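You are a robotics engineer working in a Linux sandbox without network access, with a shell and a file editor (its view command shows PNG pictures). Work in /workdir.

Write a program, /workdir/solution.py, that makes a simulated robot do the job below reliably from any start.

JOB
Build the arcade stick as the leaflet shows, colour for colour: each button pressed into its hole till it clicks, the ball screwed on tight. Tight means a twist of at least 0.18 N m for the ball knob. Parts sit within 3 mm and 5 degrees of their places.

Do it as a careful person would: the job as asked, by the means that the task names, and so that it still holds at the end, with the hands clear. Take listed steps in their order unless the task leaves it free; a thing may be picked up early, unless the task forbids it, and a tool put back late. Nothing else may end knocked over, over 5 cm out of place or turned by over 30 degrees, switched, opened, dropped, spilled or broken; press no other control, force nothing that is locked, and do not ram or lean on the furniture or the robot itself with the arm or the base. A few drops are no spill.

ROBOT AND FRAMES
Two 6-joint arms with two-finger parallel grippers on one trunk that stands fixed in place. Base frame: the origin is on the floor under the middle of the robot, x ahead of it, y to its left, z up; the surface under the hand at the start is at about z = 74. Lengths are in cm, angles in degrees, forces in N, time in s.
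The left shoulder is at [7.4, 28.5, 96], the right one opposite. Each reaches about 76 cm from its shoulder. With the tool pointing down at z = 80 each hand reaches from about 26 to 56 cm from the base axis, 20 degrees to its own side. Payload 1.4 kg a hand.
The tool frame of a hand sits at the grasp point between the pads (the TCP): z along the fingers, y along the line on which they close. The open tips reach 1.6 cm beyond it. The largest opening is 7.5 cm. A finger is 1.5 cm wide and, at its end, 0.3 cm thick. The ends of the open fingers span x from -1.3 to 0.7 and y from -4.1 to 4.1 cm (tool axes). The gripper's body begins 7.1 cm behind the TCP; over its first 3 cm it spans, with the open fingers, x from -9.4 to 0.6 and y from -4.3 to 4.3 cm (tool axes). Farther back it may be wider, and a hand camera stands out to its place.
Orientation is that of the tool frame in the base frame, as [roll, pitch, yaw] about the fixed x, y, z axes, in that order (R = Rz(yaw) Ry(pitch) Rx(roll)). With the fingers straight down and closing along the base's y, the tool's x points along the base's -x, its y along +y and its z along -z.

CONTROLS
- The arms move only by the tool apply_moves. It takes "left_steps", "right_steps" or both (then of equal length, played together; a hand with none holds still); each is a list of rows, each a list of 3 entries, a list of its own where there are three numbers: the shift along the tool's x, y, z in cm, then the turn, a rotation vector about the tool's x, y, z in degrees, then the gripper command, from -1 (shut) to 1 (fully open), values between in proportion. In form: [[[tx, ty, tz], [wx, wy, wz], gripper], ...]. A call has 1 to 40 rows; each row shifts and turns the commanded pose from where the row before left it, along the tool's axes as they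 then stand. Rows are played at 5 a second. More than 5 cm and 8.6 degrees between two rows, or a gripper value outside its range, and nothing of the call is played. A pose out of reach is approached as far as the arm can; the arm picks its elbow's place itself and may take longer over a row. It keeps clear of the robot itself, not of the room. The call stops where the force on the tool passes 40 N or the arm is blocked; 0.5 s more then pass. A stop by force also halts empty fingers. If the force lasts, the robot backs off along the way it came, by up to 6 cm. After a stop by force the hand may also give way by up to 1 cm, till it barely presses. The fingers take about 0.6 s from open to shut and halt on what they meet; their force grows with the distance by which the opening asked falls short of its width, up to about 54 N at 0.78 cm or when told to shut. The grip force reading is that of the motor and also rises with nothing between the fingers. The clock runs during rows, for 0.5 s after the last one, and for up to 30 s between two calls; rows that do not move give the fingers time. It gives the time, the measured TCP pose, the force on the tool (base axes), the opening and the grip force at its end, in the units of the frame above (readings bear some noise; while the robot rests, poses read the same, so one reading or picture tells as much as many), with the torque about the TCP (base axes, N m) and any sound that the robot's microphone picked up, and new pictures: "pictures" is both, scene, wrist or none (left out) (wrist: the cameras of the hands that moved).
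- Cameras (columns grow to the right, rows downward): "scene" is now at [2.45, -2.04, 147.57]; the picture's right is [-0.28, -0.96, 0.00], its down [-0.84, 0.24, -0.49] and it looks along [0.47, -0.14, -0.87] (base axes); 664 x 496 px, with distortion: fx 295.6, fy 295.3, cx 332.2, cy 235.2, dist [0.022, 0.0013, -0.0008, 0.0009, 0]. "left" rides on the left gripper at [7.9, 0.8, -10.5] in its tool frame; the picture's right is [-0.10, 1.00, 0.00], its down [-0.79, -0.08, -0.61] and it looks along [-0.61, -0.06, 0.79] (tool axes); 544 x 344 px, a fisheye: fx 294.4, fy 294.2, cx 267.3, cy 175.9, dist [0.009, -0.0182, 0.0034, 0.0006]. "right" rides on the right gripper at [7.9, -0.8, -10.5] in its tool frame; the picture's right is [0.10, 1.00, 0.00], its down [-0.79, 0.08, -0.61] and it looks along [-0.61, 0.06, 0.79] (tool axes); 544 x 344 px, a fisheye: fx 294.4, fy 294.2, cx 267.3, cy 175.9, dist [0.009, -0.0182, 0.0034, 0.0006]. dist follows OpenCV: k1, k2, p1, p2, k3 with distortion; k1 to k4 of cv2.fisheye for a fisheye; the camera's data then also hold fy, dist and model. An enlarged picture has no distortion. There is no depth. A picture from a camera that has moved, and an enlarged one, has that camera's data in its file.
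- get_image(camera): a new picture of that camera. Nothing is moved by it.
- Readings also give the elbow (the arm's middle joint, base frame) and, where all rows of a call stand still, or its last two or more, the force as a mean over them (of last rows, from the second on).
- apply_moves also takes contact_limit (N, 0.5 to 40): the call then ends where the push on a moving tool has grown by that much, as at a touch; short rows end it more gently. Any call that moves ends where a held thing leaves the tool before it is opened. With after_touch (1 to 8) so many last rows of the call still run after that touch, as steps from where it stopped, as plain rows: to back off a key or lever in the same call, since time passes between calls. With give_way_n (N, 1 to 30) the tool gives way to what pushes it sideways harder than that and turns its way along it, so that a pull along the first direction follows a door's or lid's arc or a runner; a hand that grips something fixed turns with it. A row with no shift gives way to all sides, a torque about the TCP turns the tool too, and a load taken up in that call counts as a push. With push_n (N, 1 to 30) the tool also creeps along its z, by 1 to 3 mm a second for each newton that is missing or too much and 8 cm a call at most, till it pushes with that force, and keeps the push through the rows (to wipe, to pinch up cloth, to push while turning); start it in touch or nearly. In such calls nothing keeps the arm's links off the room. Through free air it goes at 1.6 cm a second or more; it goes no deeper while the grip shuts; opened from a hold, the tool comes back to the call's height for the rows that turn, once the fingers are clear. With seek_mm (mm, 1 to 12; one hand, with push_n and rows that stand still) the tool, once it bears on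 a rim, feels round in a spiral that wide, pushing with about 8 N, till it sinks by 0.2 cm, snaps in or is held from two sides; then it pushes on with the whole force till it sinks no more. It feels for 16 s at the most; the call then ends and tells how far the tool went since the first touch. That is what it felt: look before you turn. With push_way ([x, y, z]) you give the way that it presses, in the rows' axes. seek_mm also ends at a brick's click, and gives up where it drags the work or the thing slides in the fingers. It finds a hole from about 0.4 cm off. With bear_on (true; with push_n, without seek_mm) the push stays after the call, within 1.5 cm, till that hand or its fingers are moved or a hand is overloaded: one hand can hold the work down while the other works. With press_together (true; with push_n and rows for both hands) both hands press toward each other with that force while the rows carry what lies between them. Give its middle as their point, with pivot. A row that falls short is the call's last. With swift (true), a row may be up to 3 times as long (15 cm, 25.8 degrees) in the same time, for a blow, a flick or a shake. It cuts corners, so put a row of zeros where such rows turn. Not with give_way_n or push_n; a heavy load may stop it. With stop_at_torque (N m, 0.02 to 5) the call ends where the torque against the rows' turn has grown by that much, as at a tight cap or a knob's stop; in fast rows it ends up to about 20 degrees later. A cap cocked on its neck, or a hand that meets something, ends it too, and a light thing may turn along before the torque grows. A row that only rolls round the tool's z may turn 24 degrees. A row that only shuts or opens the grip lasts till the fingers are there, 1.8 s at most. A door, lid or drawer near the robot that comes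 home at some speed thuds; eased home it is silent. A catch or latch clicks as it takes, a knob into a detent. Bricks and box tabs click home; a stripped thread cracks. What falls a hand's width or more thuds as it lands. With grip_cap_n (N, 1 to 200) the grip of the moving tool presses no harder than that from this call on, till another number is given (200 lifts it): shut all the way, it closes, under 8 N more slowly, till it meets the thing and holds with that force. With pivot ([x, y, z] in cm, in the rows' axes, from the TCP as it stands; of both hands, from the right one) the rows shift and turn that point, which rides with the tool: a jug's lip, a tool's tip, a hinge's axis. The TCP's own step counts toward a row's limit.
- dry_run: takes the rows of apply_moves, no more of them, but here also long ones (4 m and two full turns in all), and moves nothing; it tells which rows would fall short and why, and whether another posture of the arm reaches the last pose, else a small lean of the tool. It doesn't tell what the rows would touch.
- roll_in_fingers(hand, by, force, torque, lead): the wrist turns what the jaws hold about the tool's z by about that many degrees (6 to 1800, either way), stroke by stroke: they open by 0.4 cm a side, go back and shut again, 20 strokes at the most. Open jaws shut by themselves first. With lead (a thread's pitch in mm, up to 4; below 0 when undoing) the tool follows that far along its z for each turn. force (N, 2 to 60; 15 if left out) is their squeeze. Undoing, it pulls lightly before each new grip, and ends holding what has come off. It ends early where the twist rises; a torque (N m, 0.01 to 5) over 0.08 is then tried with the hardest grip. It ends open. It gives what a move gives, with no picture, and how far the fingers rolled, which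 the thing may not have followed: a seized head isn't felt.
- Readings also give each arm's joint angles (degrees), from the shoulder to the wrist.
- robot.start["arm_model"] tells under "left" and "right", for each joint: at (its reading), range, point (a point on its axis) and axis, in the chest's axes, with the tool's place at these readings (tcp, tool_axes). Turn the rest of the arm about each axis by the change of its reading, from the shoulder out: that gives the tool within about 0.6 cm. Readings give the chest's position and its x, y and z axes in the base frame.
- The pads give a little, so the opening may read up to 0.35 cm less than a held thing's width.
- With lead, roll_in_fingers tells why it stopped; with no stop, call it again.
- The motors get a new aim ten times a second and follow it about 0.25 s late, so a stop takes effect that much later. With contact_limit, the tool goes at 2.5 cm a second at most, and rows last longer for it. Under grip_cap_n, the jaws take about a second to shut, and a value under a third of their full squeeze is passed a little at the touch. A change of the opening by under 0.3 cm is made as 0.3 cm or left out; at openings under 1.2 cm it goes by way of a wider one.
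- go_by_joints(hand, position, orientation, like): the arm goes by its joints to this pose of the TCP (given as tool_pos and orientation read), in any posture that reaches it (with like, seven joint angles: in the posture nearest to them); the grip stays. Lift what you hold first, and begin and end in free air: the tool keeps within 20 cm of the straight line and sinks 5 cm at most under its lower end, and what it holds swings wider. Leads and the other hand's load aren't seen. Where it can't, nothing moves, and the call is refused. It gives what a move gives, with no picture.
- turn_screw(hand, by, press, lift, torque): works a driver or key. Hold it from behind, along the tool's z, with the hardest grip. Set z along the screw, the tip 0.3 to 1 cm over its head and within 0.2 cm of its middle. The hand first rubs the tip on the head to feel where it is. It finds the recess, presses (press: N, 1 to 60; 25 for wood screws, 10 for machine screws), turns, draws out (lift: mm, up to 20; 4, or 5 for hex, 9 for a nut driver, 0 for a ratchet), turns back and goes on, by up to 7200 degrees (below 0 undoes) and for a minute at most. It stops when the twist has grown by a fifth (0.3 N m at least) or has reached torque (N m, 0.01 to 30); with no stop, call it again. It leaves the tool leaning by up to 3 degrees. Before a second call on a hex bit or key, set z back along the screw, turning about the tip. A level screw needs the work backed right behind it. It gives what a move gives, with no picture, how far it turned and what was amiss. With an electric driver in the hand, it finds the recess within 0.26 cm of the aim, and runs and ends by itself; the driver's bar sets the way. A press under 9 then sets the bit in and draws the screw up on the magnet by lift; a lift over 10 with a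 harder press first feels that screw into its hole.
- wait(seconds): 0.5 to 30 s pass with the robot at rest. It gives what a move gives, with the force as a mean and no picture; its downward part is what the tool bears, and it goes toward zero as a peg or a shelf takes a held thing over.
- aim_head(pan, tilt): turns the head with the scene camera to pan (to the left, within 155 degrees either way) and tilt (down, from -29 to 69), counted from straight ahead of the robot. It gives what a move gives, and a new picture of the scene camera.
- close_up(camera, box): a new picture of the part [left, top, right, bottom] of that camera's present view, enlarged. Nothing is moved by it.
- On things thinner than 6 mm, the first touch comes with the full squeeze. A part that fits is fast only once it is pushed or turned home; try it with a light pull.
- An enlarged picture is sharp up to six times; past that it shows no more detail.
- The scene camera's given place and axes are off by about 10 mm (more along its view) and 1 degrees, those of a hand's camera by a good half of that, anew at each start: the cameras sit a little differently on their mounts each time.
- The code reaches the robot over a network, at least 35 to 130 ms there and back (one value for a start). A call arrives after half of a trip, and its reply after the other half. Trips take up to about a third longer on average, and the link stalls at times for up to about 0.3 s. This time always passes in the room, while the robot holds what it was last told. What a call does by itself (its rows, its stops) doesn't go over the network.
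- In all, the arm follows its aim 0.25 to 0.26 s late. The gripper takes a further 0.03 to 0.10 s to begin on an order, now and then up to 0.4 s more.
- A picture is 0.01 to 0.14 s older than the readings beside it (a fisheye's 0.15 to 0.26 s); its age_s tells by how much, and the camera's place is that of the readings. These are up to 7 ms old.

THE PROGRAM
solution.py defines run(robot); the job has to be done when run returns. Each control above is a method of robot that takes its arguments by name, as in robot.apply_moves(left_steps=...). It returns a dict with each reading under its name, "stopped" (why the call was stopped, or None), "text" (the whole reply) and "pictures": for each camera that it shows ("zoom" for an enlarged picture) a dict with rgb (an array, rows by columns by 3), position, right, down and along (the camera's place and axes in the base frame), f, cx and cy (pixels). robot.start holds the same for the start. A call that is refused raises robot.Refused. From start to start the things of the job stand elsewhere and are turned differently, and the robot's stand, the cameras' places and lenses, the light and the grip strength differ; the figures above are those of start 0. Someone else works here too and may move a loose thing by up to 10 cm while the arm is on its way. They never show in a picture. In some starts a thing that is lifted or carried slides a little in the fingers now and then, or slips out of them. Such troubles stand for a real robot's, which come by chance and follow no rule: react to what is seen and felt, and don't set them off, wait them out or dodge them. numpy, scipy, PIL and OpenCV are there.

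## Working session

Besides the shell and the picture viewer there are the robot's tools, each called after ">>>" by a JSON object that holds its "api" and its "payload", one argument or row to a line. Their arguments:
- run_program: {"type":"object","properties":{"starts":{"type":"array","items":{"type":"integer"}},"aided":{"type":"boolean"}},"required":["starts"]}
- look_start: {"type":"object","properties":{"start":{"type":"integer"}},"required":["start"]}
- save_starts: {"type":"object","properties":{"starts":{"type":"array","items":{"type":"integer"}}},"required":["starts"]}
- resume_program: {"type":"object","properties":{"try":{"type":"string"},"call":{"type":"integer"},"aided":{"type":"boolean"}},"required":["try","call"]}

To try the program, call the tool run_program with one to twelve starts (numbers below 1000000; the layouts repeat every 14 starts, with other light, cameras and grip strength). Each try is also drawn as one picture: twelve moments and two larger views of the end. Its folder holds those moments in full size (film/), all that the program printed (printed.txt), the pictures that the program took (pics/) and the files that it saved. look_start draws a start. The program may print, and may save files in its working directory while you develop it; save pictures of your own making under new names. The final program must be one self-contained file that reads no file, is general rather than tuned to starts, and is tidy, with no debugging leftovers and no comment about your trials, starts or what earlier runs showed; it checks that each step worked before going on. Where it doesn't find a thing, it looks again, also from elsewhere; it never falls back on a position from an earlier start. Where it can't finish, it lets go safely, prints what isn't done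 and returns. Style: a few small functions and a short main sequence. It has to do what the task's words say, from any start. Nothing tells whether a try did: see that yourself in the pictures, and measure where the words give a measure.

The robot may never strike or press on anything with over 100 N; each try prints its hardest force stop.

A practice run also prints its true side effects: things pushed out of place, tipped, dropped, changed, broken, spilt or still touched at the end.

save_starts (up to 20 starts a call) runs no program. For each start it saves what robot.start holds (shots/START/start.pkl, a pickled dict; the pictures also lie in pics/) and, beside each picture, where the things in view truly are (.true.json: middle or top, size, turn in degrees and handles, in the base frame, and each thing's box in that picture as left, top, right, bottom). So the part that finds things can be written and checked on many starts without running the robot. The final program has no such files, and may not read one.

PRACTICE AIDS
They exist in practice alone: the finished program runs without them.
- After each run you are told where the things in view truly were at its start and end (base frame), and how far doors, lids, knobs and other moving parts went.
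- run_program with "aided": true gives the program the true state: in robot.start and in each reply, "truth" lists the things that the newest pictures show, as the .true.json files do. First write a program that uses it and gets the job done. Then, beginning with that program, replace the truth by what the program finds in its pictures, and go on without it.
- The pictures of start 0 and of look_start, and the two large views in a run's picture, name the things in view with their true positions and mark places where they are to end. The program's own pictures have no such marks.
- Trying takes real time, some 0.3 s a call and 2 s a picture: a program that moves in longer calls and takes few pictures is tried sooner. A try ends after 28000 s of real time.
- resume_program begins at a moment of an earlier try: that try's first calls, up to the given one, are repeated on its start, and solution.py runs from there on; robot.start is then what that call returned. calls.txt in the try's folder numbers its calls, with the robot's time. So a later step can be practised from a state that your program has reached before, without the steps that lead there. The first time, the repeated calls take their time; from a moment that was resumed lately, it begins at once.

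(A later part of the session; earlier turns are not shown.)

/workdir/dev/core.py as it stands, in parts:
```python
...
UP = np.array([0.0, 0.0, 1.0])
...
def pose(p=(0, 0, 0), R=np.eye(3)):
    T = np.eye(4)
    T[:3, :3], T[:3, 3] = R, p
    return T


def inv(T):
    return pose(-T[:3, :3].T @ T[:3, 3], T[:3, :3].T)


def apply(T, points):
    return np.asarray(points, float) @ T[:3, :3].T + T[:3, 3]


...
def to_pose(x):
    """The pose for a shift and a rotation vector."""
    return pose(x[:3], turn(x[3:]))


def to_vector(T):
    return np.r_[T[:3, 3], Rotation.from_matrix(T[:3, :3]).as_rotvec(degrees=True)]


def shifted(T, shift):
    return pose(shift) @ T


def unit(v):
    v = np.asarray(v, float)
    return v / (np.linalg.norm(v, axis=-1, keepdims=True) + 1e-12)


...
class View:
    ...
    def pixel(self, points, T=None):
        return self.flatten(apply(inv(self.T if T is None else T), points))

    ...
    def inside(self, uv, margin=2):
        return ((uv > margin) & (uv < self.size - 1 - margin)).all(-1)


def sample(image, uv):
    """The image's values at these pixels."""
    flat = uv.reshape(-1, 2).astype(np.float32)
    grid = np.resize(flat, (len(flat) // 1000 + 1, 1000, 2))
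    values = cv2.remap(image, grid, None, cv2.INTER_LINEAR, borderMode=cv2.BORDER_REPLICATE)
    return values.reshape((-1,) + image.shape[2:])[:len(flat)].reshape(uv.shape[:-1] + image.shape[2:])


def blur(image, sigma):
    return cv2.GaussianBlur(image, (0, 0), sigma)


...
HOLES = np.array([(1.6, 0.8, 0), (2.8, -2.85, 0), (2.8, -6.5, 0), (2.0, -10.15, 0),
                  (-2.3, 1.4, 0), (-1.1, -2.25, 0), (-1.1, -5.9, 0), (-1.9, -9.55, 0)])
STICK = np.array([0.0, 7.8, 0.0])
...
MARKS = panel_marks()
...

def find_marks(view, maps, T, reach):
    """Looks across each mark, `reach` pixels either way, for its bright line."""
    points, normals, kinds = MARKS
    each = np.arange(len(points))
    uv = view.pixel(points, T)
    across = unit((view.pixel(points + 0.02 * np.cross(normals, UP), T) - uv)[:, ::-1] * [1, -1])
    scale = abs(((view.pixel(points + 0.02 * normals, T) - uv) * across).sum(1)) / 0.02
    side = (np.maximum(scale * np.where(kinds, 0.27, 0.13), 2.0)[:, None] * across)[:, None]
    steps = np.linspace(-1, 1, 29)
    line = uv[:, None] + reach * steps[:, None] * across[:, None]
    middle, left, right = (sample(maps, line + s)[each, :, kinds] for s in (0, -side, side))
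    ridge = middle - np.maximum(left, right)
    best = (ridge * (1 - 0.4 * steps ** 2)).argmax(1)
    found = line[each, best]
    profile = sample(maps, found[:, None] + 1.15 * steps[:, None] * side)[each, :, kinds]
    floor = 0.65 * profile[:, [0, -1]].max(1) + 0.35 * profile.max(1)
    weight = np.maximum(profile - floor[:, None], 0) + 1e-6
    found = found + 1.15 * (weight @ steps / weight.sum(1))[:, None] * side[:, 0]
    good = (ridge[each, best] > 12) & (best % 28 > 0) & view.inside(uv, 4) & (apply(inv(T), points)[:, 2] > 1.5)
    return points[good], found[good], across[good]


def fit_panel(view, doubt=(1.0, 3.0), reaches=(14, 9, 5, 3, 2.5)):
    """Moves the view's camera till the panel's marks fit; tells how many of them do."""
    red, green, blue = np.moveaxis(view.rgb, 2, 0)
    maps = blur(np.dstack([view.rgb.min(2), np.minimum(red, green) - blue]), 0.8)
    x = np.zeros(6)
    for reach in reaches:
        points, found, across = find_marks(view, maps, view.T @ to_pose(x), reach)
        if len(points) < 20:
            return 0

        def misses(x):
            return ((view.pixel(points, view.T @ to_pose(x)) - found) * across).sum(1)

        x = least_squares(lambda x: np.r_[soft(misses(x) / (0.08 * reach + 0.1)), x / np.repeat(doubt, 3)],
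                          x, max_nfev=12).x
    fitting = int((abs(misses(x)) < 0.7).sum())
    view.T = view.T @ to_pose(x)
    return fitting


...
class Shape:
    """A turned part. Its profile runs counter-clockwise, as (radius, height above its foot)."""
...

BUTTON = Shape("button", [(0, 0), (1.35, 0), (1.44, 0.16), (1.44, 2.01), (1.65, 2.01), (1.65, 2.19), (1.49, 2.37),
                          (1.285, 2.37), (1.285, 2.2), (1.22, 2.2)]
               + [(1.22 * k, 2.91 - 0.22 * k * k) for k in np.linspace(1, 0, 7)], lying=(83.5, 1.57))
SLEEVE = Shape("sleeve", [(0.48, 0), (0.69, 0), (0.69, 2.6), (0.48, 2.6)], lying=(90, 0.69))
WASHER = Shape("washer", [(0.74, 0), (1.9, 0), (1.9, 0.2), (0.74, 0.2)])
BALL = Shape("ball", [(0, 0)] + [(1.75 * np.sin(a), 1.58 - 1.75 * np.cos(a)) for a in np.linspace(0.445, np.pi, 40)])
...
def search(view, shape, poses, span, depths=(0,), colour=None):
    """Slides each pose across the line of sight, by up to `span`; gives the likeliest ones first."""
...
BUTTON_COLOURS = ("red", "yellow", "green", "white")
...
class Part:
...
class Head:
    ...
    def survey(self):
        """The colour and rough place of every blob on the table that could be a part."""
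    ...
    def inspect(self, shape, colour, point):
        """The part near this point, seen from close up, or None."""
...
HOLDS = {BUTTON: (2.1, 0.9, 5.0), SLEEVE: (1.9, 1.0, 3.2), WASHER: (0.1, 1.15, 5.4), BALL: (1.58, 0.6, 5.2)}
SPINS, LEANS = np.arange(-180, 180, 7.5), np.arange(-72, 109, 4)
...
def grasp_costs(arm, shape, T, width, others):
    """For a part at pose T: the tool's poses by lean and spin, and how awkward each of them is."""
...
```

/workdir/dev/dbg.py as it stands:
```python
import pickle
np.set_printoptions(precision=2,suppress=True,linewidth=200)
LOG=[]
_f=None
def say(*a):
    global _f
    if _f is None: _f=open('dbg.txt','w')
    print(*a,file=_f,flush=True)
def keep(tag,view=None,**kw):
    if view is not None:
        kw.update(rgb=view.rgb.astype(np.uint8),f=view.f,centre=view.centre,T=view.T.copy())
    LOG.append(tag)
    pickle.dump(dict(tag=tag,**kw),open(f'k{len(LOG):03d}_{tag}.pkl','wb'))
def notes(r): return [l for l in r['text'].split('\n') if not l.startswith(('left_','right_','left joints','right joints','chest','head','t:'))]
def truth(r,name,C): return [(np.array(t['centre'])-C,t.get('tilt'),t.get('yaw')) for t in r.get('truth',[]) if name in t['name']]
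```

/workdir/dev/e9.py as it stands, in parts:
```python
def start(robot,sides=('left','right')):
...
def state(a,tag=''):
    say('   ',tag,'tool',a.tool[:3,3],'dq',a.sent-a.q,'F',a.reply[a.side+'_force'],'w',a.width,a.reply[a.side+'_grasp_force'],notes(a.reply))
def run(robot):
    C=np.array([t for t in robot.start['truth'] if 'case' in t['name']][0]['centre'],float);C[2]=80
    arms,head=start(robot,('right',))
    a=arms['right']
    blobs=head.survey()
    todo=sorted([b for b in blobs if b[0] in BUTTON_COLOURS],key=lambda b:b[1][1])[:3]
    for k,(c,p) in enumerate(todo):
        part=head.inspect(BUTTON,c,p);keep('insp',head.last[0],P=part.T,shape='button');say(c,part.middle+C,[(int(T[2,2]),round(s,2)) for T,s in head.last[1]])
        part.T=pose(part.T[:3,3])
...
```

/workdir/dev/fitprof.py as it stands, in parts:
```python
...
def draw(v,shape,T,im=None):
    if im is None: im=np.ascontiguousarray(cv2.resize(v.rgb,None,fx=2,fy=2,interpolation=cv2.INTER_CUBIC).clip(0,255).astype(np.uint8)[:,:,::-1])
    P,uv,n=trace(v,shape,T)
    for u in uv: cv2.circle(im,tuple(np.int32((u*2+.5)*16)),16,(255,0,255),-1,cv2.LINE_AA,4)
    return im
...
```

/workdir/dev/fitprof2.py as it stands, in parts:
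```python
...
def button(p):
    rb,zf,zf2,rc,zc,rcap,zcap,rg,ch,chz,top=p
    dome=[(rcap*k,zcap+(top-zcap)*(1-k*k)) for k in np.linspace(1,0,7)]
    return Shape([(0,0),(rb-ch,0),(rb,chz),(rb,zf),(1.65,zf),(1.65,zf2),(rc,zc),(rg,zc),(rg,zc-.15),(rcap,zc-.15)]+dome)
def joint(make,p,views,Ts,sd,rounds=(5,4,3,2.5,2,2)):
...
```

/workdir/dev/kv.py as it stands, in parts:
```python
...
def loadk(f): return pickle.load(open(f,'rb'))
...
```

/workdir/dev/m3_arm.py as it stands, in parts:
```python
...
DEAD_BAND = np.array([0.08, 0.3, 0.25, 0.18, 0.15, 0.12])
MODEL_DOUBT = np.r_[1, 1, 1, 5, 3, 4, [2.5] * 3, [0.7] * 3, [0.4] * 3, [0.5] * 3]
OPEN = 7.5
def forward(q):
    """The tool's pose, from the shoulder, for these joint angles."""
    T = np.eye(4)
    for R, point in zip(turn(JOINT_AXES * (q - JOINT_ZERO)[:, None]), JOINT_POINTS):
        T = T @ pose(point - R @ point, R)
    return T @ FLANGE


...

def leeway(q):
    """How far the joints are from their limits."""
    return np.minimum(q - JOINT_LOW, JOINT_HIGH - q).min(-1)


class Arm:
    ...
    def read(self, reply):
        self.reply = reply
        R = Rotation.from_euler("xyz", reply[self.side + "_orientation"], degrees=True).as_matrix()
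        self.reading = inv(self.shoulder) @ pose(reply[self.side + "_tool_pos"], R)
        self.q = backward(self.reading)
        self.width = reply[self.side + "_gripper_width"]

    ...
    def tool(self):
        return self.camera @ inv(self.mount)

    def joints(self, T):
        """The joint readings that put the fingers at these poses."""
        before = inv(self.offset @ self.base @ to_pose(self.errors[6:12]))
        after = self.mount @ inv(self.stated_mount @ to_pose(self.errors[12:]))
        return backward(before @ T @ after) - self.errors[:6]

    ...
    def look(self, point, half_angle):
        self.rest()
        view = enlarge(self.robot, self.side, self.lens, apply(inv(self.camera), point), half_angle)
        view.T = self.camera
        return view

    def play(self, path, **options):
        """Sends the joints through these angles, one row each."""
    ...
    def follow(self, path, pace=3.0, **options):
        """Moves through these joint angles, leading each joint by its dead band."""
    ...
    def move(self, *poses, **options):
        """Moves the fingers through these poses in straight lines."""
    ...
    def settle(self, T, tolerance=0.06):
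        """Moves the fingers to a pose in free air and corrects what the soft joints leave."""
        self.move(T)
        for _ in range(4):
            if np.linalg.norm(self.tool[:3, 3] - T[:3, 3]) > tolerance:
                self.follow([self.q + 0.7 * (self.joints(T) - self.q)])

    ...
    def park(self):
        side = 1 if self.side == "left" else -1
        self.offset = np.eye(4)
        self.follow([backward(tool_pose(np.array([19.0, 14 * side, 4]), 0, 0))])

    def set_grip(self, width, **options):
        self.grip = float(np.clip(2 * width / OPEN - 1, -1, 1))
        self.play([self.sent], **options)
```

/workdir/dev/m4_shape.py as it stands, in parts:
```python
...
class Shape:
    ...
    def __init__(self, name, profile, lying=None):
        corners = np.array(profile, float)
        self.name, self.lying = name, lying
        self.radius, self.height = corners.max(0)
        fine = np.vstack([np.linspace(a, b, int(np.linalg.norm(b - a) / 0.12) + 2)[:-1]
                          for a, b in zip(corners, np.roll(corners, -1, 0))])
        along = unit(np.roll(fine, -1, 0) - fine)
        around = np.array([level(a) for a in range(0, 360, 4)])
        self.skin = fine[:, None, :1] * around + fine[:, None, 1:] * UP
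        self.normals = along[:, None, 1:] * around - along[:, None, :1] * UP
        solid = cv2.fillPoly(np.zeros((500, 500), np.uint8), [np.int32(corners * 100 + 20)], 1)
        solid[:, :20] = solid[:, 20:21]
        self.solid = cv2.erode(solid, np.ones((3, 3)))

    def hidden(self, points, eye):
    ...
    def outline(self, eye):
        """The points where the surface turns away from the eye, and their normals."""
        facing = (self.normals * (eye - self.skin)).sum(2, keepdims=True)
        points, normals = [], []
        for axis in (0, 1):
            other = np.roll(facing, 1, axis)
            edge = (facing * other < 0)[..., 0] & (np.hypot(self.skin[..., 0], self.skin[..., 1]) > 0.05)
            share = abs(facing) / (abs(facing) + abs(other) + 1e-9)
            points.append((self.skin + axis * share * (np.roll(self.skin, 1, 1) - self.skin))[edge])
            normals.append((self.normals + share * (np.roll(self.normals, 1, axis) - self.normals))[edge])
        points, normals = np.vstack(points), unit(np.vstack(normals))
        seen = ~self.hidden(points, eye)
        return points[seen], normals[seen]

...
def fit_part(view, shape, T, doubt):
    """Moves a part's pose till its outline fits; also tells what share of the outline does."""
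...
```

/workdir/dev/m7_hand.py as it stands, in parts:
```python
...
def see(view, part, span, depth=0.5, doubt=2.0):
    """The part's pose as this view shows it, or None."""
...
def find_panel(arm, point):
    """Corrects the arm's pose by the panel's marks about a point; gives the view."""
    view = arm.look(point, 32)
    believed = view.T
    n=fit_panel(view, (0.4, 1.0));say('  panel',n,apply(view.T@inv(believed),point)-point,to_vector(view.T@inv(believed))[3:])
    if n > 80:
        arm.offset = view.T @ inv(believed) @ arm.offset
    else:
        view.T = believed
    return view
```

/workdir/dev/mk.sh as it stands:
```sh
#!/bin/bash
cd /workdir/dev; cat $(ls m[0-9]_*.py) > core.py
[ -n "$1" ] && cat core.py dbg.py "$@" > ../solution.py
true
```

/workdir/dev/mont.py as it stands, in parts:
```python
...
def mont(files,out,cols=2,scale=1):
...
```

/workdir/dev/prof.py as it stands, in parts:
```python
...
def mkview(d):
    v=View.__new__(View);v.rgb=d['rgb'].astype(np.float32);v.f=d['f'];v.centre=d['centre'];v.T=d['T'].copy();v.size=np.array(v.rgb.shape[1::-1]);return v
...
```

View /tmp/a.png

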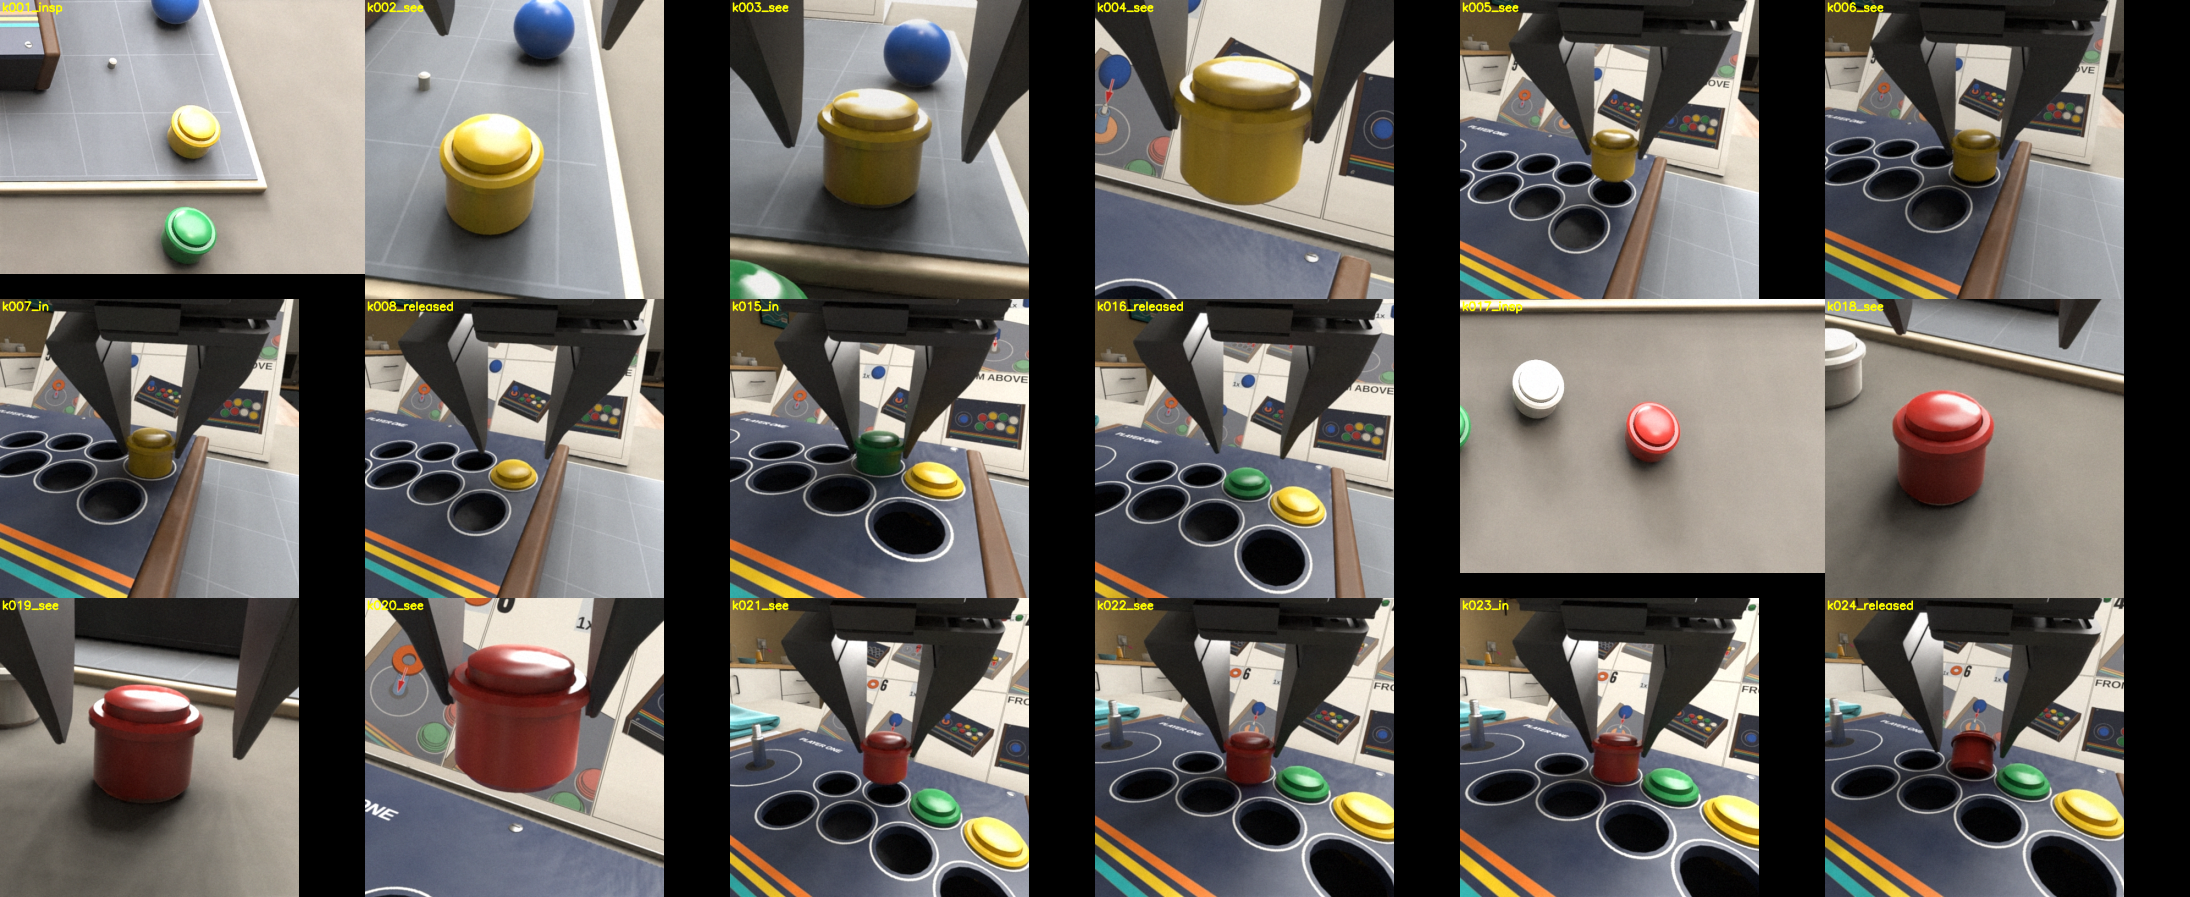

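```bash
cd /workdir/dev; python3 - <<'E'
s=open('m4_shape.py').read()
s=s.replace('''        self.normals = along[:, None, 1:] * around - along[:, None, :1] * UP
''','''        self.normals = along[:, None, 1:] * around - along[:, None, :1] * UP
        before = np.roll(along, 1, 0)
        self.creases = ((before[:, 0] * along[:, 1] - before[:, 1] * along[:, 0] > 0.4) & (fine[:, 0] > 0.05))[:, None]
        self.tangents = np.cross(UP, around) + 0 * self.skin
''')
s=s.replace('''        points, normals = np.vstack(points), unit(np.vstack(normals))
''','''        crease = self.creases & (np.minimum(facing, np.roll(facing, 1, 0))[..., 0] > 0.12 * np.linalg.norm(eye))
        points.append(self.skin[crease])
        normals.append(np.cross(self.tangents[crease], eye - self.skin[crease]))
        points, normals = np.vstack(points), unit(np.vstack(normals))
''').replace("The points where the surface turns away from the eye, and their normals.","The points where the surface turns away from the eye or has a crease, and their normals.")
open('m4_shape.py','w').write(s)
E
./mk.sh
sed -i 's/return Shape(\[/return Shape("b",[/' fitprof.py fitprof2.py
cat > fitprof3.py <<'E'
from fitprof2 import *
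R='../runs/009_start4/'
p=np.array([1.44,2.01,2.19,1.49,2.37,1.22,2.69,1.285,.15,.2,2.91]);views=[];Ts=[]
for k in (2,3,4,10,11,12,18,19,20):
    d=loadk(R+'k%03d_see.pkl'%k);v=mkview(d);T,q=fit_part(v,button(p),d['P'],[.4,.4,.4,3,3,3]);views.append(v);Ts.append(T)
p,Ts=joint(button,p,views,Ts,.1,(6,5,4,3,2,2))
for v,T in zip(views,Ts): T,q=fit_part(v,button(p),T,np.array([1,1,1,8,8,8.]));print(round(q,2),T[:3,2])
ims=[cv2.getRectSubPix(draw(v,button(p),T),(600,600),tuple(v.pixel(apply(T,UP*1.45))*2))[::-1,::-1] for v,T in zip(views,Ts)]
mont([ims[0],ims[2],ims[5],ims[7]],'/tmp/a.png',4,.8)
E
python3 fitprof3.py
```

```text
[1.458 1.972 2.197 1.521 2.341 1.232 2.664 1.293 0.176 0.209 2.983]
[1.457 1.971 2.196 1.519 2.339 1.231 2.663 1.29  0.182 0.218 2.982]
[1.457 1.981 2.205 1.518 2.349 1.229 2.671 1.29  0.193 0.229 2.989]
[1.458 1.98  2.204 1.519 2.347 1.23  2.669 1.29  0.191 0.227 2.988]
[1.458 1.984 2.207 1.518 2.35  1.23  2.672 1.289 0.194 0.23  2.991]
[1.457 1.983 2.206 1.518 2.348 1.228 2.67  1.288 0.194 0.23  2.99 ]
0.9 [ 0.001 -0.007  1.   ]
0.86 [-0.004 -0.009  1.   ]
0.67 [-0.015 -0.013  1.   ]
0.84 [-0.004 -0.009  1.   ]
0.75 [ 0.    -0.007  1.   ]
0.62 [ 0.001 -0.007  1.   ]
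0.87 [-0.009 -0.008  1.   ]
0.82 [-0.009 -0.009  1.   ]
0.68 [-0.009  0.005  1.   ]
```

View /tmp/a.png

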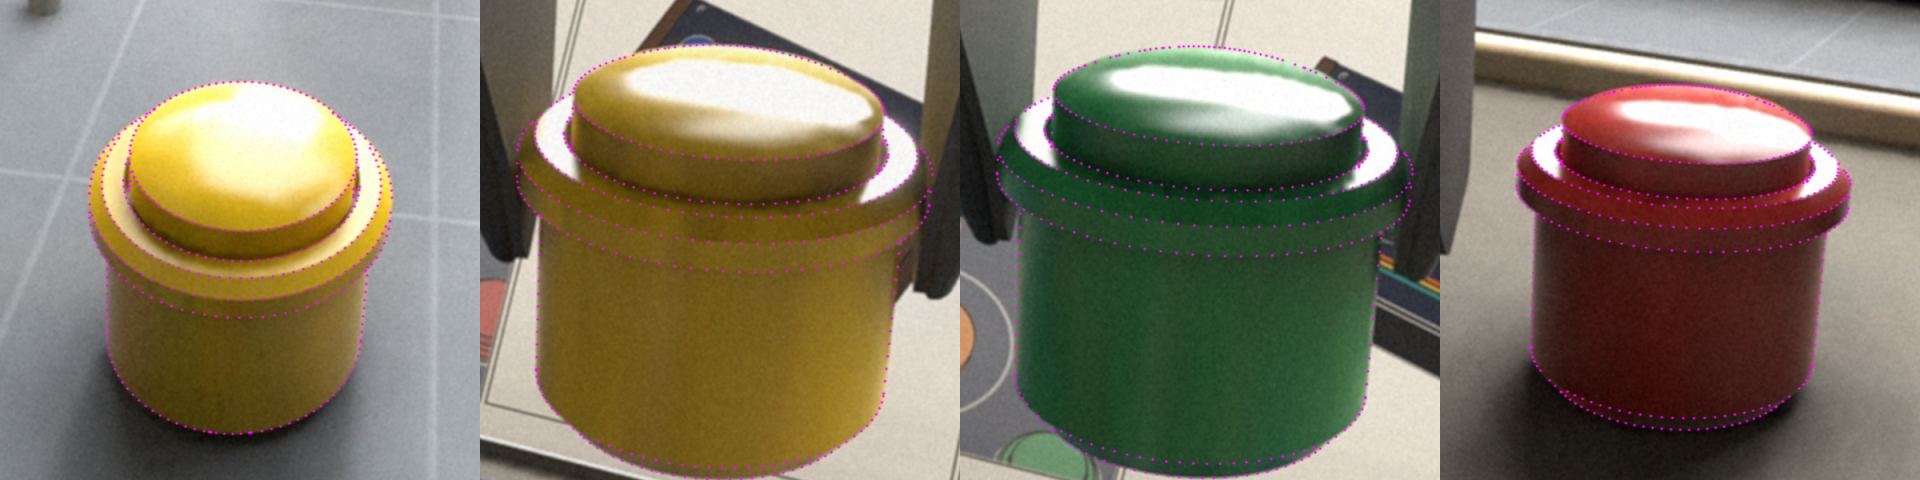

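```bash
cd /workdir/dev; python3 - <<'E'
s=open('m4_shape.py').read()
i=s.index('BUTTON = Shape');j=s.index('SLEEVE = ')
s=s[:i]+'''BUTTON = Shape("button", [(0, 0), (1.26, 0), (1.457, 0.24), (1.457, 2.0), (1.65, 2.0), (1.65, 2.22), (1.518, 2.36),
                          (1.29, 2.36), (1.29, 2.2), (1.23, 2.2)]
               + [(1.23 * k, 3.0 - 0.32 * k * k) for k in np.linspace(1, 0, 7)], lying=(83.5, 1.6))
'''+s[j:]
open('m4_shape.py','w').write(s)
s=open('m2_view.py').read()
i=s.index('def find_marks(')
s=s[:i]+'''def mark_maps(view):
    """How white and how yellow each pixel is."""
    red, green, blue = np.moveaxis(view.rgb, 2, 0)
    return blur(np.dstack([view.rgb.min(2), np.minimum(red, green) - blue]), 0.8)


def slide_to_panel(view, span):
    """Shifts the view's camera, by up to `span`, to where most marks lie on bright lines."""
    maps = mark_maps(view)
    lines = np.dstack([cv2.morphologyEx(maps[..., k], cv2.MORPH_TOPHAT, np.ones((size, size)))
                       for k, size in enumerate((7, 25))])
    lines = blur(np.clip(lines - 8, 0, 25), 1.5)
    points, _, kinds = (column[::3] for column in MARKS)
    shifts = np.array(list(itertools.product(np.arange(-span, span + 0.01, 0.12), repeat=3)))
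    uv = view.pixel(points - shifts[:, None])
    score = (sample(lines, uv)[:, np.arange(len(kinds)), kinds] * view.inside(uv)).sum(1)
    view.T = shifted(view.T, shifts[score.argmax()])


'''+s[i:]
s=s.replace('''    red, green, blue = np.moveaxis(view.rgb, 2, 0)
    maps = blur(np.dstack([view.rgb.min(2), np.minimum(red, green) - blue]), 0.8)
    x = np.zeros(6)
''','''    maps, x = mark_maps(view), np.zeros(6)
''')
open('m2_view.py','w').write(s)
E
./mk.sh
cat > t3.py <<'E'
from core import *
from prof import mkview,loadk,mont
import time
np.set_printoptions(precision=2,suppress=True,linewidth=200)
R='../runs/009_start4/';rng=np.random.default_rng(0)
for k in ('005_see','006_see','013_see','021_see','022_see','024_released'):
    d=loadk(R+'k%s.pkl'%k);v=mkview(d);slide_to_panel(v,1.2);n=fit_panel(v,(.4,1),(8,5,3,2.5));T=v.T;out=[];t=time.time()
    for i in range(10):
        v.T=to_pose(rng.normal(size=6)*[.4,.4,.4,.6,.6,.6])@T;slide_to_panel(v,1.2);m=fit_panel(v,(.4,1),(8,5,3,2.5));out.append((m,np.linalg.norm(apply(v.T@inv(T),HOLES[2])-HOLES[2])))
    print(k,n,np.array(out).T.ravel(),round((time.time()-t)/10,2))
    if 'P' in d:
        v.T=d['T'];P,q=fit_part(v,BUTTON,search(v,BUTTON,[d['P']],.8,(-.5,0,.5))[0],[.4,.4,.4,3,3,3]);print('   ',q,(inv(v.T)@P)[:3,2:].T.ravel()*10)
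for k in ('004','012','020'):
    d=loadk(R+'k%s_see.pkl'%k);v=mkview(d);P,q=fit_part(v,BUTTON,d['P'],[.4,.4,.4,3,3,3]);print(k,q,(inv(v.T)@P)[:3,2:].T.ravel()*10)
E
python3 t3.py
```

```text
005_see 357 [357. 357. 357. 357. 357. 357. 357. 357. 357. 357.   0.   0.   0.   0.   0.   0.   0.   0.   0.   0.] 0.22
    0.7047146401985112 [ -0.55   9.41  -3.35   0.34 -25.33 141.33]
006_see 305 [305. 305. 305. 305. 305. 305. 305. 305. 305. 305.   0.   0.   0.   0.   0.   0.   0.   0.   0.   0.] 0.22
    0.6915422885572139 [ -0.62   9.4   -3.35   0.54 -25.28 140.6 ]
013_see 354 [354. 354. 354. 354. 354. 354. 354. 354. 354. 354.   0.   0.   0.   0.   0.   0.   0.   0.   0.   0.] 0.23
    0.6904176904176904 [ -0.65   9.62  -2.65   0.7  -27.01 139.99]
021_see 367 [367. 367. 367. 367. 367. 367. 367. 367. 367. 367.   0.   0.   0.   0.   0.   0.   0.   0.   0.   0.] 0.26
    0.6904176904176904 [ -0.56   9.54  -2.95   0.74 -27.95 137.82]
022_see 346 [346. 346. 346. 346. 346. 346. 346. 346. 346. 346.   0.   0.   0.   0.   0.   0.   0.   0.   0.   0.] 0.27
    0.678921568627451 [ -0.58   9.54  -2.93   0.74 -27.9  136.85]
024_released 361 [361. 361. 361. 361. 361. 361. 361. 361. 361. 361.   0.   0.   0.   0.   0.   0.   0.   0.   0.   0.] 0.29
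004 0.6875 [ -0.61   9.34  -3.53   0.55 -24.88 140.94]
012 0.6059113300492611 [ -0.62   9.58  -2.81   0.67 -26.61 139.42]
020 0.6740196078431373 [ -0.58   9.56  -2.86   0.79 -28.13 138.28]
```

```bash
cd /workdir/dev; python3 - <<'E'
s=open('m7_hand.py').read()
s=s.replace("    n=fit_panel(view, (0.4, 1.0));","    slide_to_panel(view, 1.2)\n    n=fit_panel(view, (0.4, 1.0), (8, 5, 3, 2.5));")
open('m7_hand.py','w').write(s)
s=open('m3_arm.py').read()
s=s.replace('''def leeway(q):''','''def wind_up(q, force, torque=(0, 0, 0)):
    """By how much the joints' aims must lead them to exert this force and torque at the TCP."""
    T = forward(q)
    motions = [to_vector(inv(T) @ forward(q + 0.1 * step)) for step in np.eye(6)] / np.radians(0.1)
    load = np.r_[np.array(force) @ T[:3, :3] / 100, np.radians(np.array(torque) @ T[:3, :3])]
    return np.degrees(motions @ load / STIFFNESS)


def leeway(q):''').replace("MODEL_DOUBT =","STIFFNESS = np.array([80, 80, 80, 10, 10, 10.0])\nMODEL_DOUBT =",1)
open('m3_arm.py','w').write(s)
s=open('e9.py').read()
open('ex.py','w').write(s[:s.index('def run(')]+'''
DATA=[]
def log(a): DATA.append((a.side,a.q,a.sent,a.reply[a.side+'_force'],a.reply[a.side+'_wrist_torque']))
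def plan(a,part,seat,blobs):
    others=[q for _,q in blobs if np.linalg.norm(q-part.middle)>1.5]
    t1,c1=grasp_costs(a,part.shape,part.T,HOLDS[part.shape][2],others);t2,c2=grasp_costs(a,part.shape,pose(seat),2*part.shape.radius+.8,[])
    i=np.argmin(c1.min(1)+c2.min(1)+(LEANS/60)**2)
    say('lean',LEANS[i],SPINS[c1[i].argmin()],SPINS[c2[i].argmin()],c1[i].min(),c2[i].min())
    return t1[i,c1[i].argmin()],t2[i,c2[i].argmin()]
def pick(a,part,G):
    a.set_grip(HOLDS[part.shape][2]);a.follow([a.joints(shifted(G,UP*12))])
    for h,span in ((4,2),(0,.4)):
        a.settle(shifted(G,UP*h),.15 if h else .06)
        v=a.look(part.middle,17);T=see(v,part,span)
        a.offset=pose(part.middle-apply(T,UP*part.shape.height/2))@a.offset
    a.settle(G);a.set_grip(0,grip_cap_n=25);state(a,'grip')
    hold=inv(G)@part.T
    a.move(shifted(G,UP*12));a.offset=np.eye(4)
    return hold
def align(a,part,hold,H,spot):
    def tool_for(z):
        now=H@hold;R=Rotation.align_vectors([UP],[now[:3,2]])[0].as_matrix()
        return pose(spot+UP*z,R@now[:3,:3])@inv(hold)
    a.follow([a.joints(tool_for(6))])
    a.settle(tool_for(2.5));v=find_panel(a,spot)
    part.T=a.tool@hold;v=a.look(part.middle,12);T=see(v,part,.6,doubt=5 if part.shape is not BALL else .1);hold=inv(a.tool)@T
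    a.settle(tool_for(.6));v=find_panel(a,spot)
    a.settle(tool_for(.4),.04)
    return hold,tool_for
def true(a,name,C):
    say('   true',[t for t in truth(a.robot.get_image(camera=a.side),name,C) if t[0][2]>-3])
''')
E
cat > e10.py <<'E'
def run(robot):
    C=np.array([t for t in robot.start['truth'] if 'case' in t['name']][0]['centre'],float);C[2]=80
    arms,head=start(robot)
    a=arms['right']
    blobs=head.survey()
    c,p=[b for b in sorted(blobs,key=lambda b:b[1][1]) if b[0] in BUTTON_COLOURS and b[1][1]>-15][0]
    part=head.inspect(BUTTON,c,p);part.T=pose(part.T[:3,3]);spot=HOLES[2]
    G,H=plan(a,part,spot-UP*.9,blobs);hold=pick(a,part,G);hold,tool_for=align(a,part,hold,H,spot)
    a.move(tool_for(-.9));state(a,'in');a.set_grip(4.1);state(a,'open');a.move(shifted(a.tool,UP*3));a.set_grip(0,grip_cap_n=200)
    v=find_panel(a,spot);T=see(v,Part(BUTTON,c,pose(spot-UP*2)),.3);true(a,'button',C)
    P=pose(spot+UP*1.0,H[:3,:3])@pose([-.45,0,-1.6])
    a.settle(shifted(P,UP*.4));q=a.joints(P)
    for f in (2,4,6,8,10,12,15,18,21,24,28):
        a.play([q+wind_up(q,-f*UP)]*3);state(a,f'f{f}');log(a);say('     tip',apply(a.tool,[.45,0,1.6])-spot)
        if 'click' in a.reply['text']: keep('click',find_panel(a,spot));break
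    a.play(list(np.linspace(a.sent,q,6)[1:]));a.move(shifted(P,UP*3));v=find_panel(a,spot);T=see(v,Part(BUTTON,c,pose(spot-UP*2)),.3);true(a,'button',C)
    a.move(shifted(a.tool,UP*5));a.park()
    a=arms['left']
    for shape,colour,top,low in ((SLEEVE,'blue',3.5,1.2),(WASHER,'orange',3.5,.9)):
        part=[q for q in [head.inspect(shape,c,p) for c,p in blobs if c==colour and p[1]>-10] if q][0];part.T=pose(part.T[:3,3]);say(part,part.middle+C)
        spot=STICK+UP*top
        G,H=plan(a,part,STICK+UP*low,blobs);hold=pick(a,part,G);hold,tool_for=align(a,part,hold,H,spot)
        for z in np.arange(-.3,low-top-.1,-.45):
            a.move(tool_for(z));state(a,f'z{z:.1f}');say('   foot',(a.tool@hold)[:3,3]-STICK)
        keep('in',a.look(STICK+UP*2,16));true(a,shape.name,C)
        a.set_grip(2*shape.radius+1);state(a,'open');a.move(shifted(a.tool,UP*3));keep('released',a.look(STICK+UP*2,16));true(a,shape.name,C)
        a.move(shifted(a.tool,UP*5));a.park()
    keep('data',data=DATA)
E
./mk.sh ex.py e10.py
```

```text
(no output)
```

>>> {"api": "run_program", "payload": {
  "starts": [11],
  "aided": true
}}

```text
start 11: the program crashed; ended at 80 s after 63 calls; force stops 0; side effects: none; picture: runs/010_start11/film.png
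truly, at the start (base frame, cm): arcade stick case middle [58.0, -2.0, 79.2], turned -90.0 degrees; shaft sleeve middle [40.0, 3.2, 75.3], turned 107.0 degrees; dust washer middle [51.2, 22.0, 75.8], turned -90.0 degrees; arcade button middle [37.1, -14.6, 75.4], turned 130.0 degrees; arcade button middle [41.7, 22.6, 76.3], turned -2.0 degrees; arcade button middle [34.1, 15.9, 75.4], turned -65.0 degrees; arcade button middle [44.0, 7.5, 76.3], turned -90.0 degrees; arcade button middle [39.0, -29.6, 75.6], turned 20.0 degrees; arcade button middle [33.9, 6.0, 75.4], turned -158.0 degrees; arcade button middle [32.9, -4.1, 75.4], turned 171.0 degrees; arcade button middle [34.7, -32.4, 75.4], turned 40.0 degrees; ball knob middle [56.4, -28.7, 76.6], turned 39.0 degrees; arcade stick work board middle [57.2, -2.0, 74.8], turned -90.0 degrees
truly, at the end (base frame, cm): arcade stick case middle [58.0, -2.0, 79.2], turned -90.0 degrees; shaft sleeve middle [40.0, 3.2, 75.3], turned 107.0 degrees; dust washer middle [51.2, 22.0, 75.8], turned -90.0 degrees; arcade button middle [28.7, -12.3, 75.4], turned 127.0 degrees; arcade button middle [41.7, 22.6, 76.3], turned -2.0 degrees; arcade button middle [34.1, 15.9, 75.4], turned -65.0 degrees; arcade button middle [44.0, 7.5, 76.3], turned -90.0 degrees; arcade button middle [39.0, -29.6, 75.6], turned 20.0 degrees; arcade button middle [33.9, 6.0, 75.4], turned -158.0 degrees; arcade button middle [32.9, -4.1, 75.4], turned 171.0 degrees; arcade button middle [34.7, -32.4, 75.4], turned 40.0 degrees; ball knob middle [56.4, -28.7, 76.6], turned 39.0 degrees; arcade stick work board middle [57.2, -2.0, 74.8], turned -90.0 degrees; teal t-shirt middle [60.2, 42.0, 75.1], its own corners (two of the hem, then the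 upper outer ends) [[44.5, 37.4, 74.9], [44.5, 46.6, 75.0], [54.7, 52.0, 75.0], [54.7, 31.9, 75.0]], the middle of its top edge [41.9, 42.0, 74.2], 28% lying open
Traceback (most recent call last):
  File "solution.py", line 913, in run
    G,H=plan(a,part,spot-UP*.9,blobs);hold=pick(a,part,G);hold,tool_for=align(a,part,hold,H,spot)
                                           ~~~~^^^^^^^^^^
  File "solution.py", line 889, in pick
    a.offset=pose(part.middle-apply(T,UP*part.shape.height/2))@a.offset
                              ~~~~~^^^^^^^^^^^^^^^^^^^^^^^^^^
  File "solution.py", line 33, in apply
    return np.asarray(points, float) @ T[:3, :3].T + T[:3, 3]
                                       ~^^^^^^^^
TypeError: 'NoneType' object is not subscriptable
```

```bash
cd /workdir/dev; python3 - <<'E'
s=open('ex.py').read()
s=s.replace("T=see(v,part,span)\n","T=see(v,part,span)\n        if T is None: a.move(shifted(G,UP*12));a.park();return None\n")
s+='''def fetch(a,head,shape,colours,seat,ok=lambda p:True):
    for i in range(3):
        blobs=head.survey()
        for c,p in sorted(blobs,key=lambda b:np.linalg.norm(b[1]-a.base[:3,3])):
            if c in colours and ok(p) and p[2]<0:
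                part=head.inspect(shape,c,p)
                if part and part.upright: break
        part.T=pose(part.T[:3,3]);G,H=plan(a,part,seat,blobs);hold=pick(a,part,G)
        if hold is not None: return part,hold,H
'''
open('ex.py','w').write(s)
s=open('e10.py').read()
i=s.index('    blobs=head.survey()');j=s.index('hold,tool_for=align')
s=s[:i]+"    spot=HOLES[2];part,hold,H=fetch(a,head,BUTTON,BUTTON_COLOURS,spot-UP*.9,lambda p:p[1]>-15);c=part.colour;"+s[j:]
i=s.index('        part=[q for');j=s.index('hold,tool_for=align',i)
s=s[:i]+"        spot=STICK+UP*top;part,hold,H=fetch(a,head,shape,(colour,),STICK+UP*low,lambda p:p[1]>-10);"+s[j:]
open('e10.py','w').write(s)
E
./mk.sh ex.py e10.py
```

```text
(no output)
```

>>> {"api": "run_program", "payload": {
  "starts": [11],
  "aided": true
}}

```text
start 11: the program crashed; ended at 131 s after 119 calls; force stops 0; side effects: arcade button0 is still touched; picture: runs/011_start11/film.png
truly, at the start (base frame, cm): arcade stick case middle [58.0, -2.0, 79.2], turned -90.0 degrees; shaft sleeve middle [40.0, 3.2, 75.3], turned 107.0 degrees; dust washer middle [51.2, 22.0, 75.8], turned -90.0 degrees; arcade button middle [37.1, -14.6, 75.4], turned 130.0 degrees; arcade button middle [41.7, 22.6, 76.3], turned -2.0 degrees; arcade button middle [34.1, 15.9, 75.4], turned -65.0 degrees; arcade button middle [44.0, 7.5, 76.3], turned -90.0 degrees; arcade button middle [39.0, -29.6, 75.6], turned 20.0 degrees; arcade button middle [33.9, 6.0, 75.4], turned -158.0 degrees; arcade button middle [32.9, -4.1, 75.4], turned 171.0 degrees; arcade button middle [34.7, -32.4, 75.4], turned 40.0 degrees; ball knob middle [56.4, -28.7, 76.6], turned 39.0 degrees; arcade stick work board middle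 [57.2, -2.0, 74.8], turned -90.0 degrees
truly, at the end (base frame, cm): arcade stick case middle [58.0, -2.0, 79.2], turned -90.0 degrees; shaft sleeve middle [40.0, 3.2, 75.3], turned 107.0 degrees; dust washer middle [51.2, 22.0, 75.8], turned -90.0 degrees; arcade button middle [60.8, -8.5, 79.3], turned 130.0 degrees; arcade button middle [41.7, 22.6, 76.3], turned -2.0 degrees; arcade button middle [34.1, 15.9, 75.4], turned -65.0 degrees; arcade button middle [44.0, 7.5, 76.3], turned -90.0 degrees; arcade button middle [39.0, -29.6, 75.6], turned 20.0 degrees; arcade button middle [33.9, 6.0, 75.4], turned -158.0 degrees; arcade button middle [32.9, -4.1, 75.4], turned 171.0 degrees; arcade button middle [34.7, -32.4, 75.4], turned 40.0 degrees; ball knob middle [56.4, -28.7, 76.6], turned 39.0 degrees; arcade stick work board middle [57.2, -2.0, 74.8], turned -90.0 degrees; arcade stick leaflet middle [85.6, -5.6, 87.3], turned -90.0 degrees; teal t-shirt middle [60.2, 42.0, 75.1], its own corners (two of the hem, then the upper outer ends) [[44.5, 37.4, 74.9], [44.5, 46.6, 75.0], [54.7, 52.0, 75.0], [54.7, 31.9, 75.0]], the middle of its top edge [41.9, 42.0, 74.2], 28% lying open
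Traceback (most recent call last):
  File "solution.py", line 926, in run
    a.play([q+wind_up(q,-f*UP)]*3);state(a,f'f{f}');log(a);say('     tip',apply(a.tool,[.45,0,1.6])-spot)
    ~~~~~~^^^^^^^^^^^^^^^^^^^^^^^^
  File "solution.py", line 381, in play
    self.read(self.robot.apply_moves(**{self.side + "_steps": rows}, **options))
              ~~~~~~~~~~~~~~~~~~~~~~^^^^^^^^^^^^^^^^^^^^^^^^^^^^^^^^^^^^^^^^^^^
Refused: row 1 steps farther than a row can; nothing moved
```

```bash
cd /workdir/dev; grep -v '^cal' ../runs/011_start11/dbg.txt | cut -c1-200; ls ../runs/011_start11/ | tr '\n' ' '
```

```text
tips 0.17647058823529413 [-0.11 -1.58 -0.2  -0.54  0.16  0.  ]
tips 1.0 [-0.35 -0.07  0.22  0.23  0.05  0.16]
tips 1.0 [ 0.29 -0.06 -0.56 -0.59 -0.01  0.15]
lean 32 22.5 22.5 0.4297023328493689 1.240285585454522
  see red button 0.81 0.89 [-0.2   0.06 -0.05] [-0.  0.  1.]
  see red button 0.75 0.74 [ 0.01  0.04 -0.04] [ 0. -0.  1.]
    grip tool [-21.34 -12.73  -3.17] dq [ 0.08 -0.3   0.24 -0.13 -0.22  0.16] F [0.6, 0.3, 0.4] w 3.21 21.2 []
  panel 376 [-0.04  0.2  -0.05] [0.01 0.11 0.04]
  see red button 0.64 0.82 [-0.04 -0.01  0.09] [ 0. -0.  1.]
  panel 364 [-0.01  0.05  0.  ] [ 0.04 -0.    0.09]
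    in tool [ 2.36 -6.55  2.15] dq [-0.13  0.81  0.37 -0.37  0.03  0.05] F [1.8, 0.6, 2.0] w 3.21 21.0 []
    open tool [ 2.33 -6.6   1.98] dq [-0.03  0.73  0.15 -0.18 -0.22  0.14] F [-2.4, -1.0, 1.5] w 4.11 0.1 []
  panel 378 [-0.02 -0.06 -0.07] [-0.1   0.06 -0.08]
  see red button 0.62 0.66 [-0.05 -0.01  0.04] [-0.01 -0.    1.  ]
   true [(array([ 2.8, -6.5, -0.7]), 0, 131.0)]
    f2 tool [ 2.   -6.79  2.42] dq [ 0.01  0.78  0.47  0.09 -0.2  -0.04] F [-2.4, -0.4, 2.1] w 0.0 32.1 []
     tip [-0.39 -0.12  0.81]
    f4 tool [ 1.96 -6.81  2.33] dq [-0.01  1.43  1.12  0.91 -0.24  0.  ] F [-5.8, -1.5, 2.3] w 0.0 32.2 []
     tip [-0.44 -0.15  0.72]
    f6 tool [ 1.94 -6.84  2.28] dq [ 0.02  2.19  1.63  1.87 -0.35 -0.01] F [-3.9, -0.9, 5.2] w 0.0 31.9 []
     tip [-0.46 -0.18  0.67]
    f8 tool [ 1.91 -6.81  2.22] dq [-0.04  2.89  2.22  2.8  -0.37 -0.01] F [-0.7, -0.2, 6.9] w 0.0 31.8 []
     tip [-0.49 -0.15  0.61]
    f10 tool [ 1.89 -6.84  2.14] dq [-0.06  3.74  2.45  4.04 -0.36 -0.05] F [-0.2, -0.6, 9.6] w 0.0 32.2 []
     tip [-0.51 -0.17  0.53]
    f12 tool [ 1.88 -6.87  2.09] dq [-0.04  4.59  2.75  5.22 -0.47 -0.06] F [3.0, 0.9, 11.1] w 0.0 32.4 []
     tip [-0.52 -0.2   0.48]
    f15 tool [ 1.78 -6.89  1.97] dq [-0.07  5.81  3.26  6.78 -0.55 -0.05] F [2.1, 0.1, 15.0] w 0.0 31.9 []
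     tip [-0.63 -0.23  0.36]
    f18 tool [ 1.71 -6.97  1.84] dq [-0.02  6.76  4.32  7.85 -0.74 -0.05] F [1.3, 0.4, 17.3] w 0.0 32.7 []
     tip [-0.71 -0.31  0.23]
    f21 tool [ 2.23 -6.65  2.49] dq [0. 0. 0. 0. 0. 0.] F [1.0, 0.0, 1.5] w 0.0 31.2 ['stops so far: 1', 'stopped in row 3 (right hand): the arm was blocked (hand on something outside); the commanded 
     tip [-0.14  0.02  0.89]
calls.txt dbg.txt film film.png k001_see.pkl k002_see.pkl k003_see.pkl k004_see.pkl pics printed.txt solution.py 
```

```bash
cd /workdir/dev; grep 'f21' ../runs/011_start11/dbg.txt; tail -22 ../runs/011_start11/calls.txt | cut -c1-200; ls ../runs/011_start11/film
```

```text
    f21 tool [ 2.23 -6.65  2.49] dq [0. 0. 0. 0. 0. 0.] F [1.0, 0.0, 1.5] w 0.0 31.2 ['stops so far: 1', 'stopped in row 3 (right hand): the arm was blocked (hand on something outside); the commanded pose is now the measured one']
97 110.0 s apply_moves
98 110.8 s apply_moves
99 111.6 s apply_moves
100 112.3 s apply_moves
101 113.6 s apply_moves
102 114.7 s apply_moves
103 115.8 s apply_moves
104 116.8 s apply_moves
105 116.8 s close_up
106 117.4 s get_image
107 118.2 s apply_moves
108 118.9 s apply_moves
109 119.7 s apply_moves
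110 120.8 s apply_moves
111 122.0 s apply_moves
112 123.2 s apply_moves
113 124.3 s apply_moves
114 125.5 s apply_moves
115 126.7 s apply_moves
116 127.8 s apply_moves
117 129.0 s apply_moves
118 130.7 s apply_moves
00_0s.png
01_7s.png
02_18s.png
03_30s.png
04_43s.png
05_56s.png
06_73s.png
07_85s.png
08_97s.png
09_109s.png
10_122s.png
11_131s.png
```

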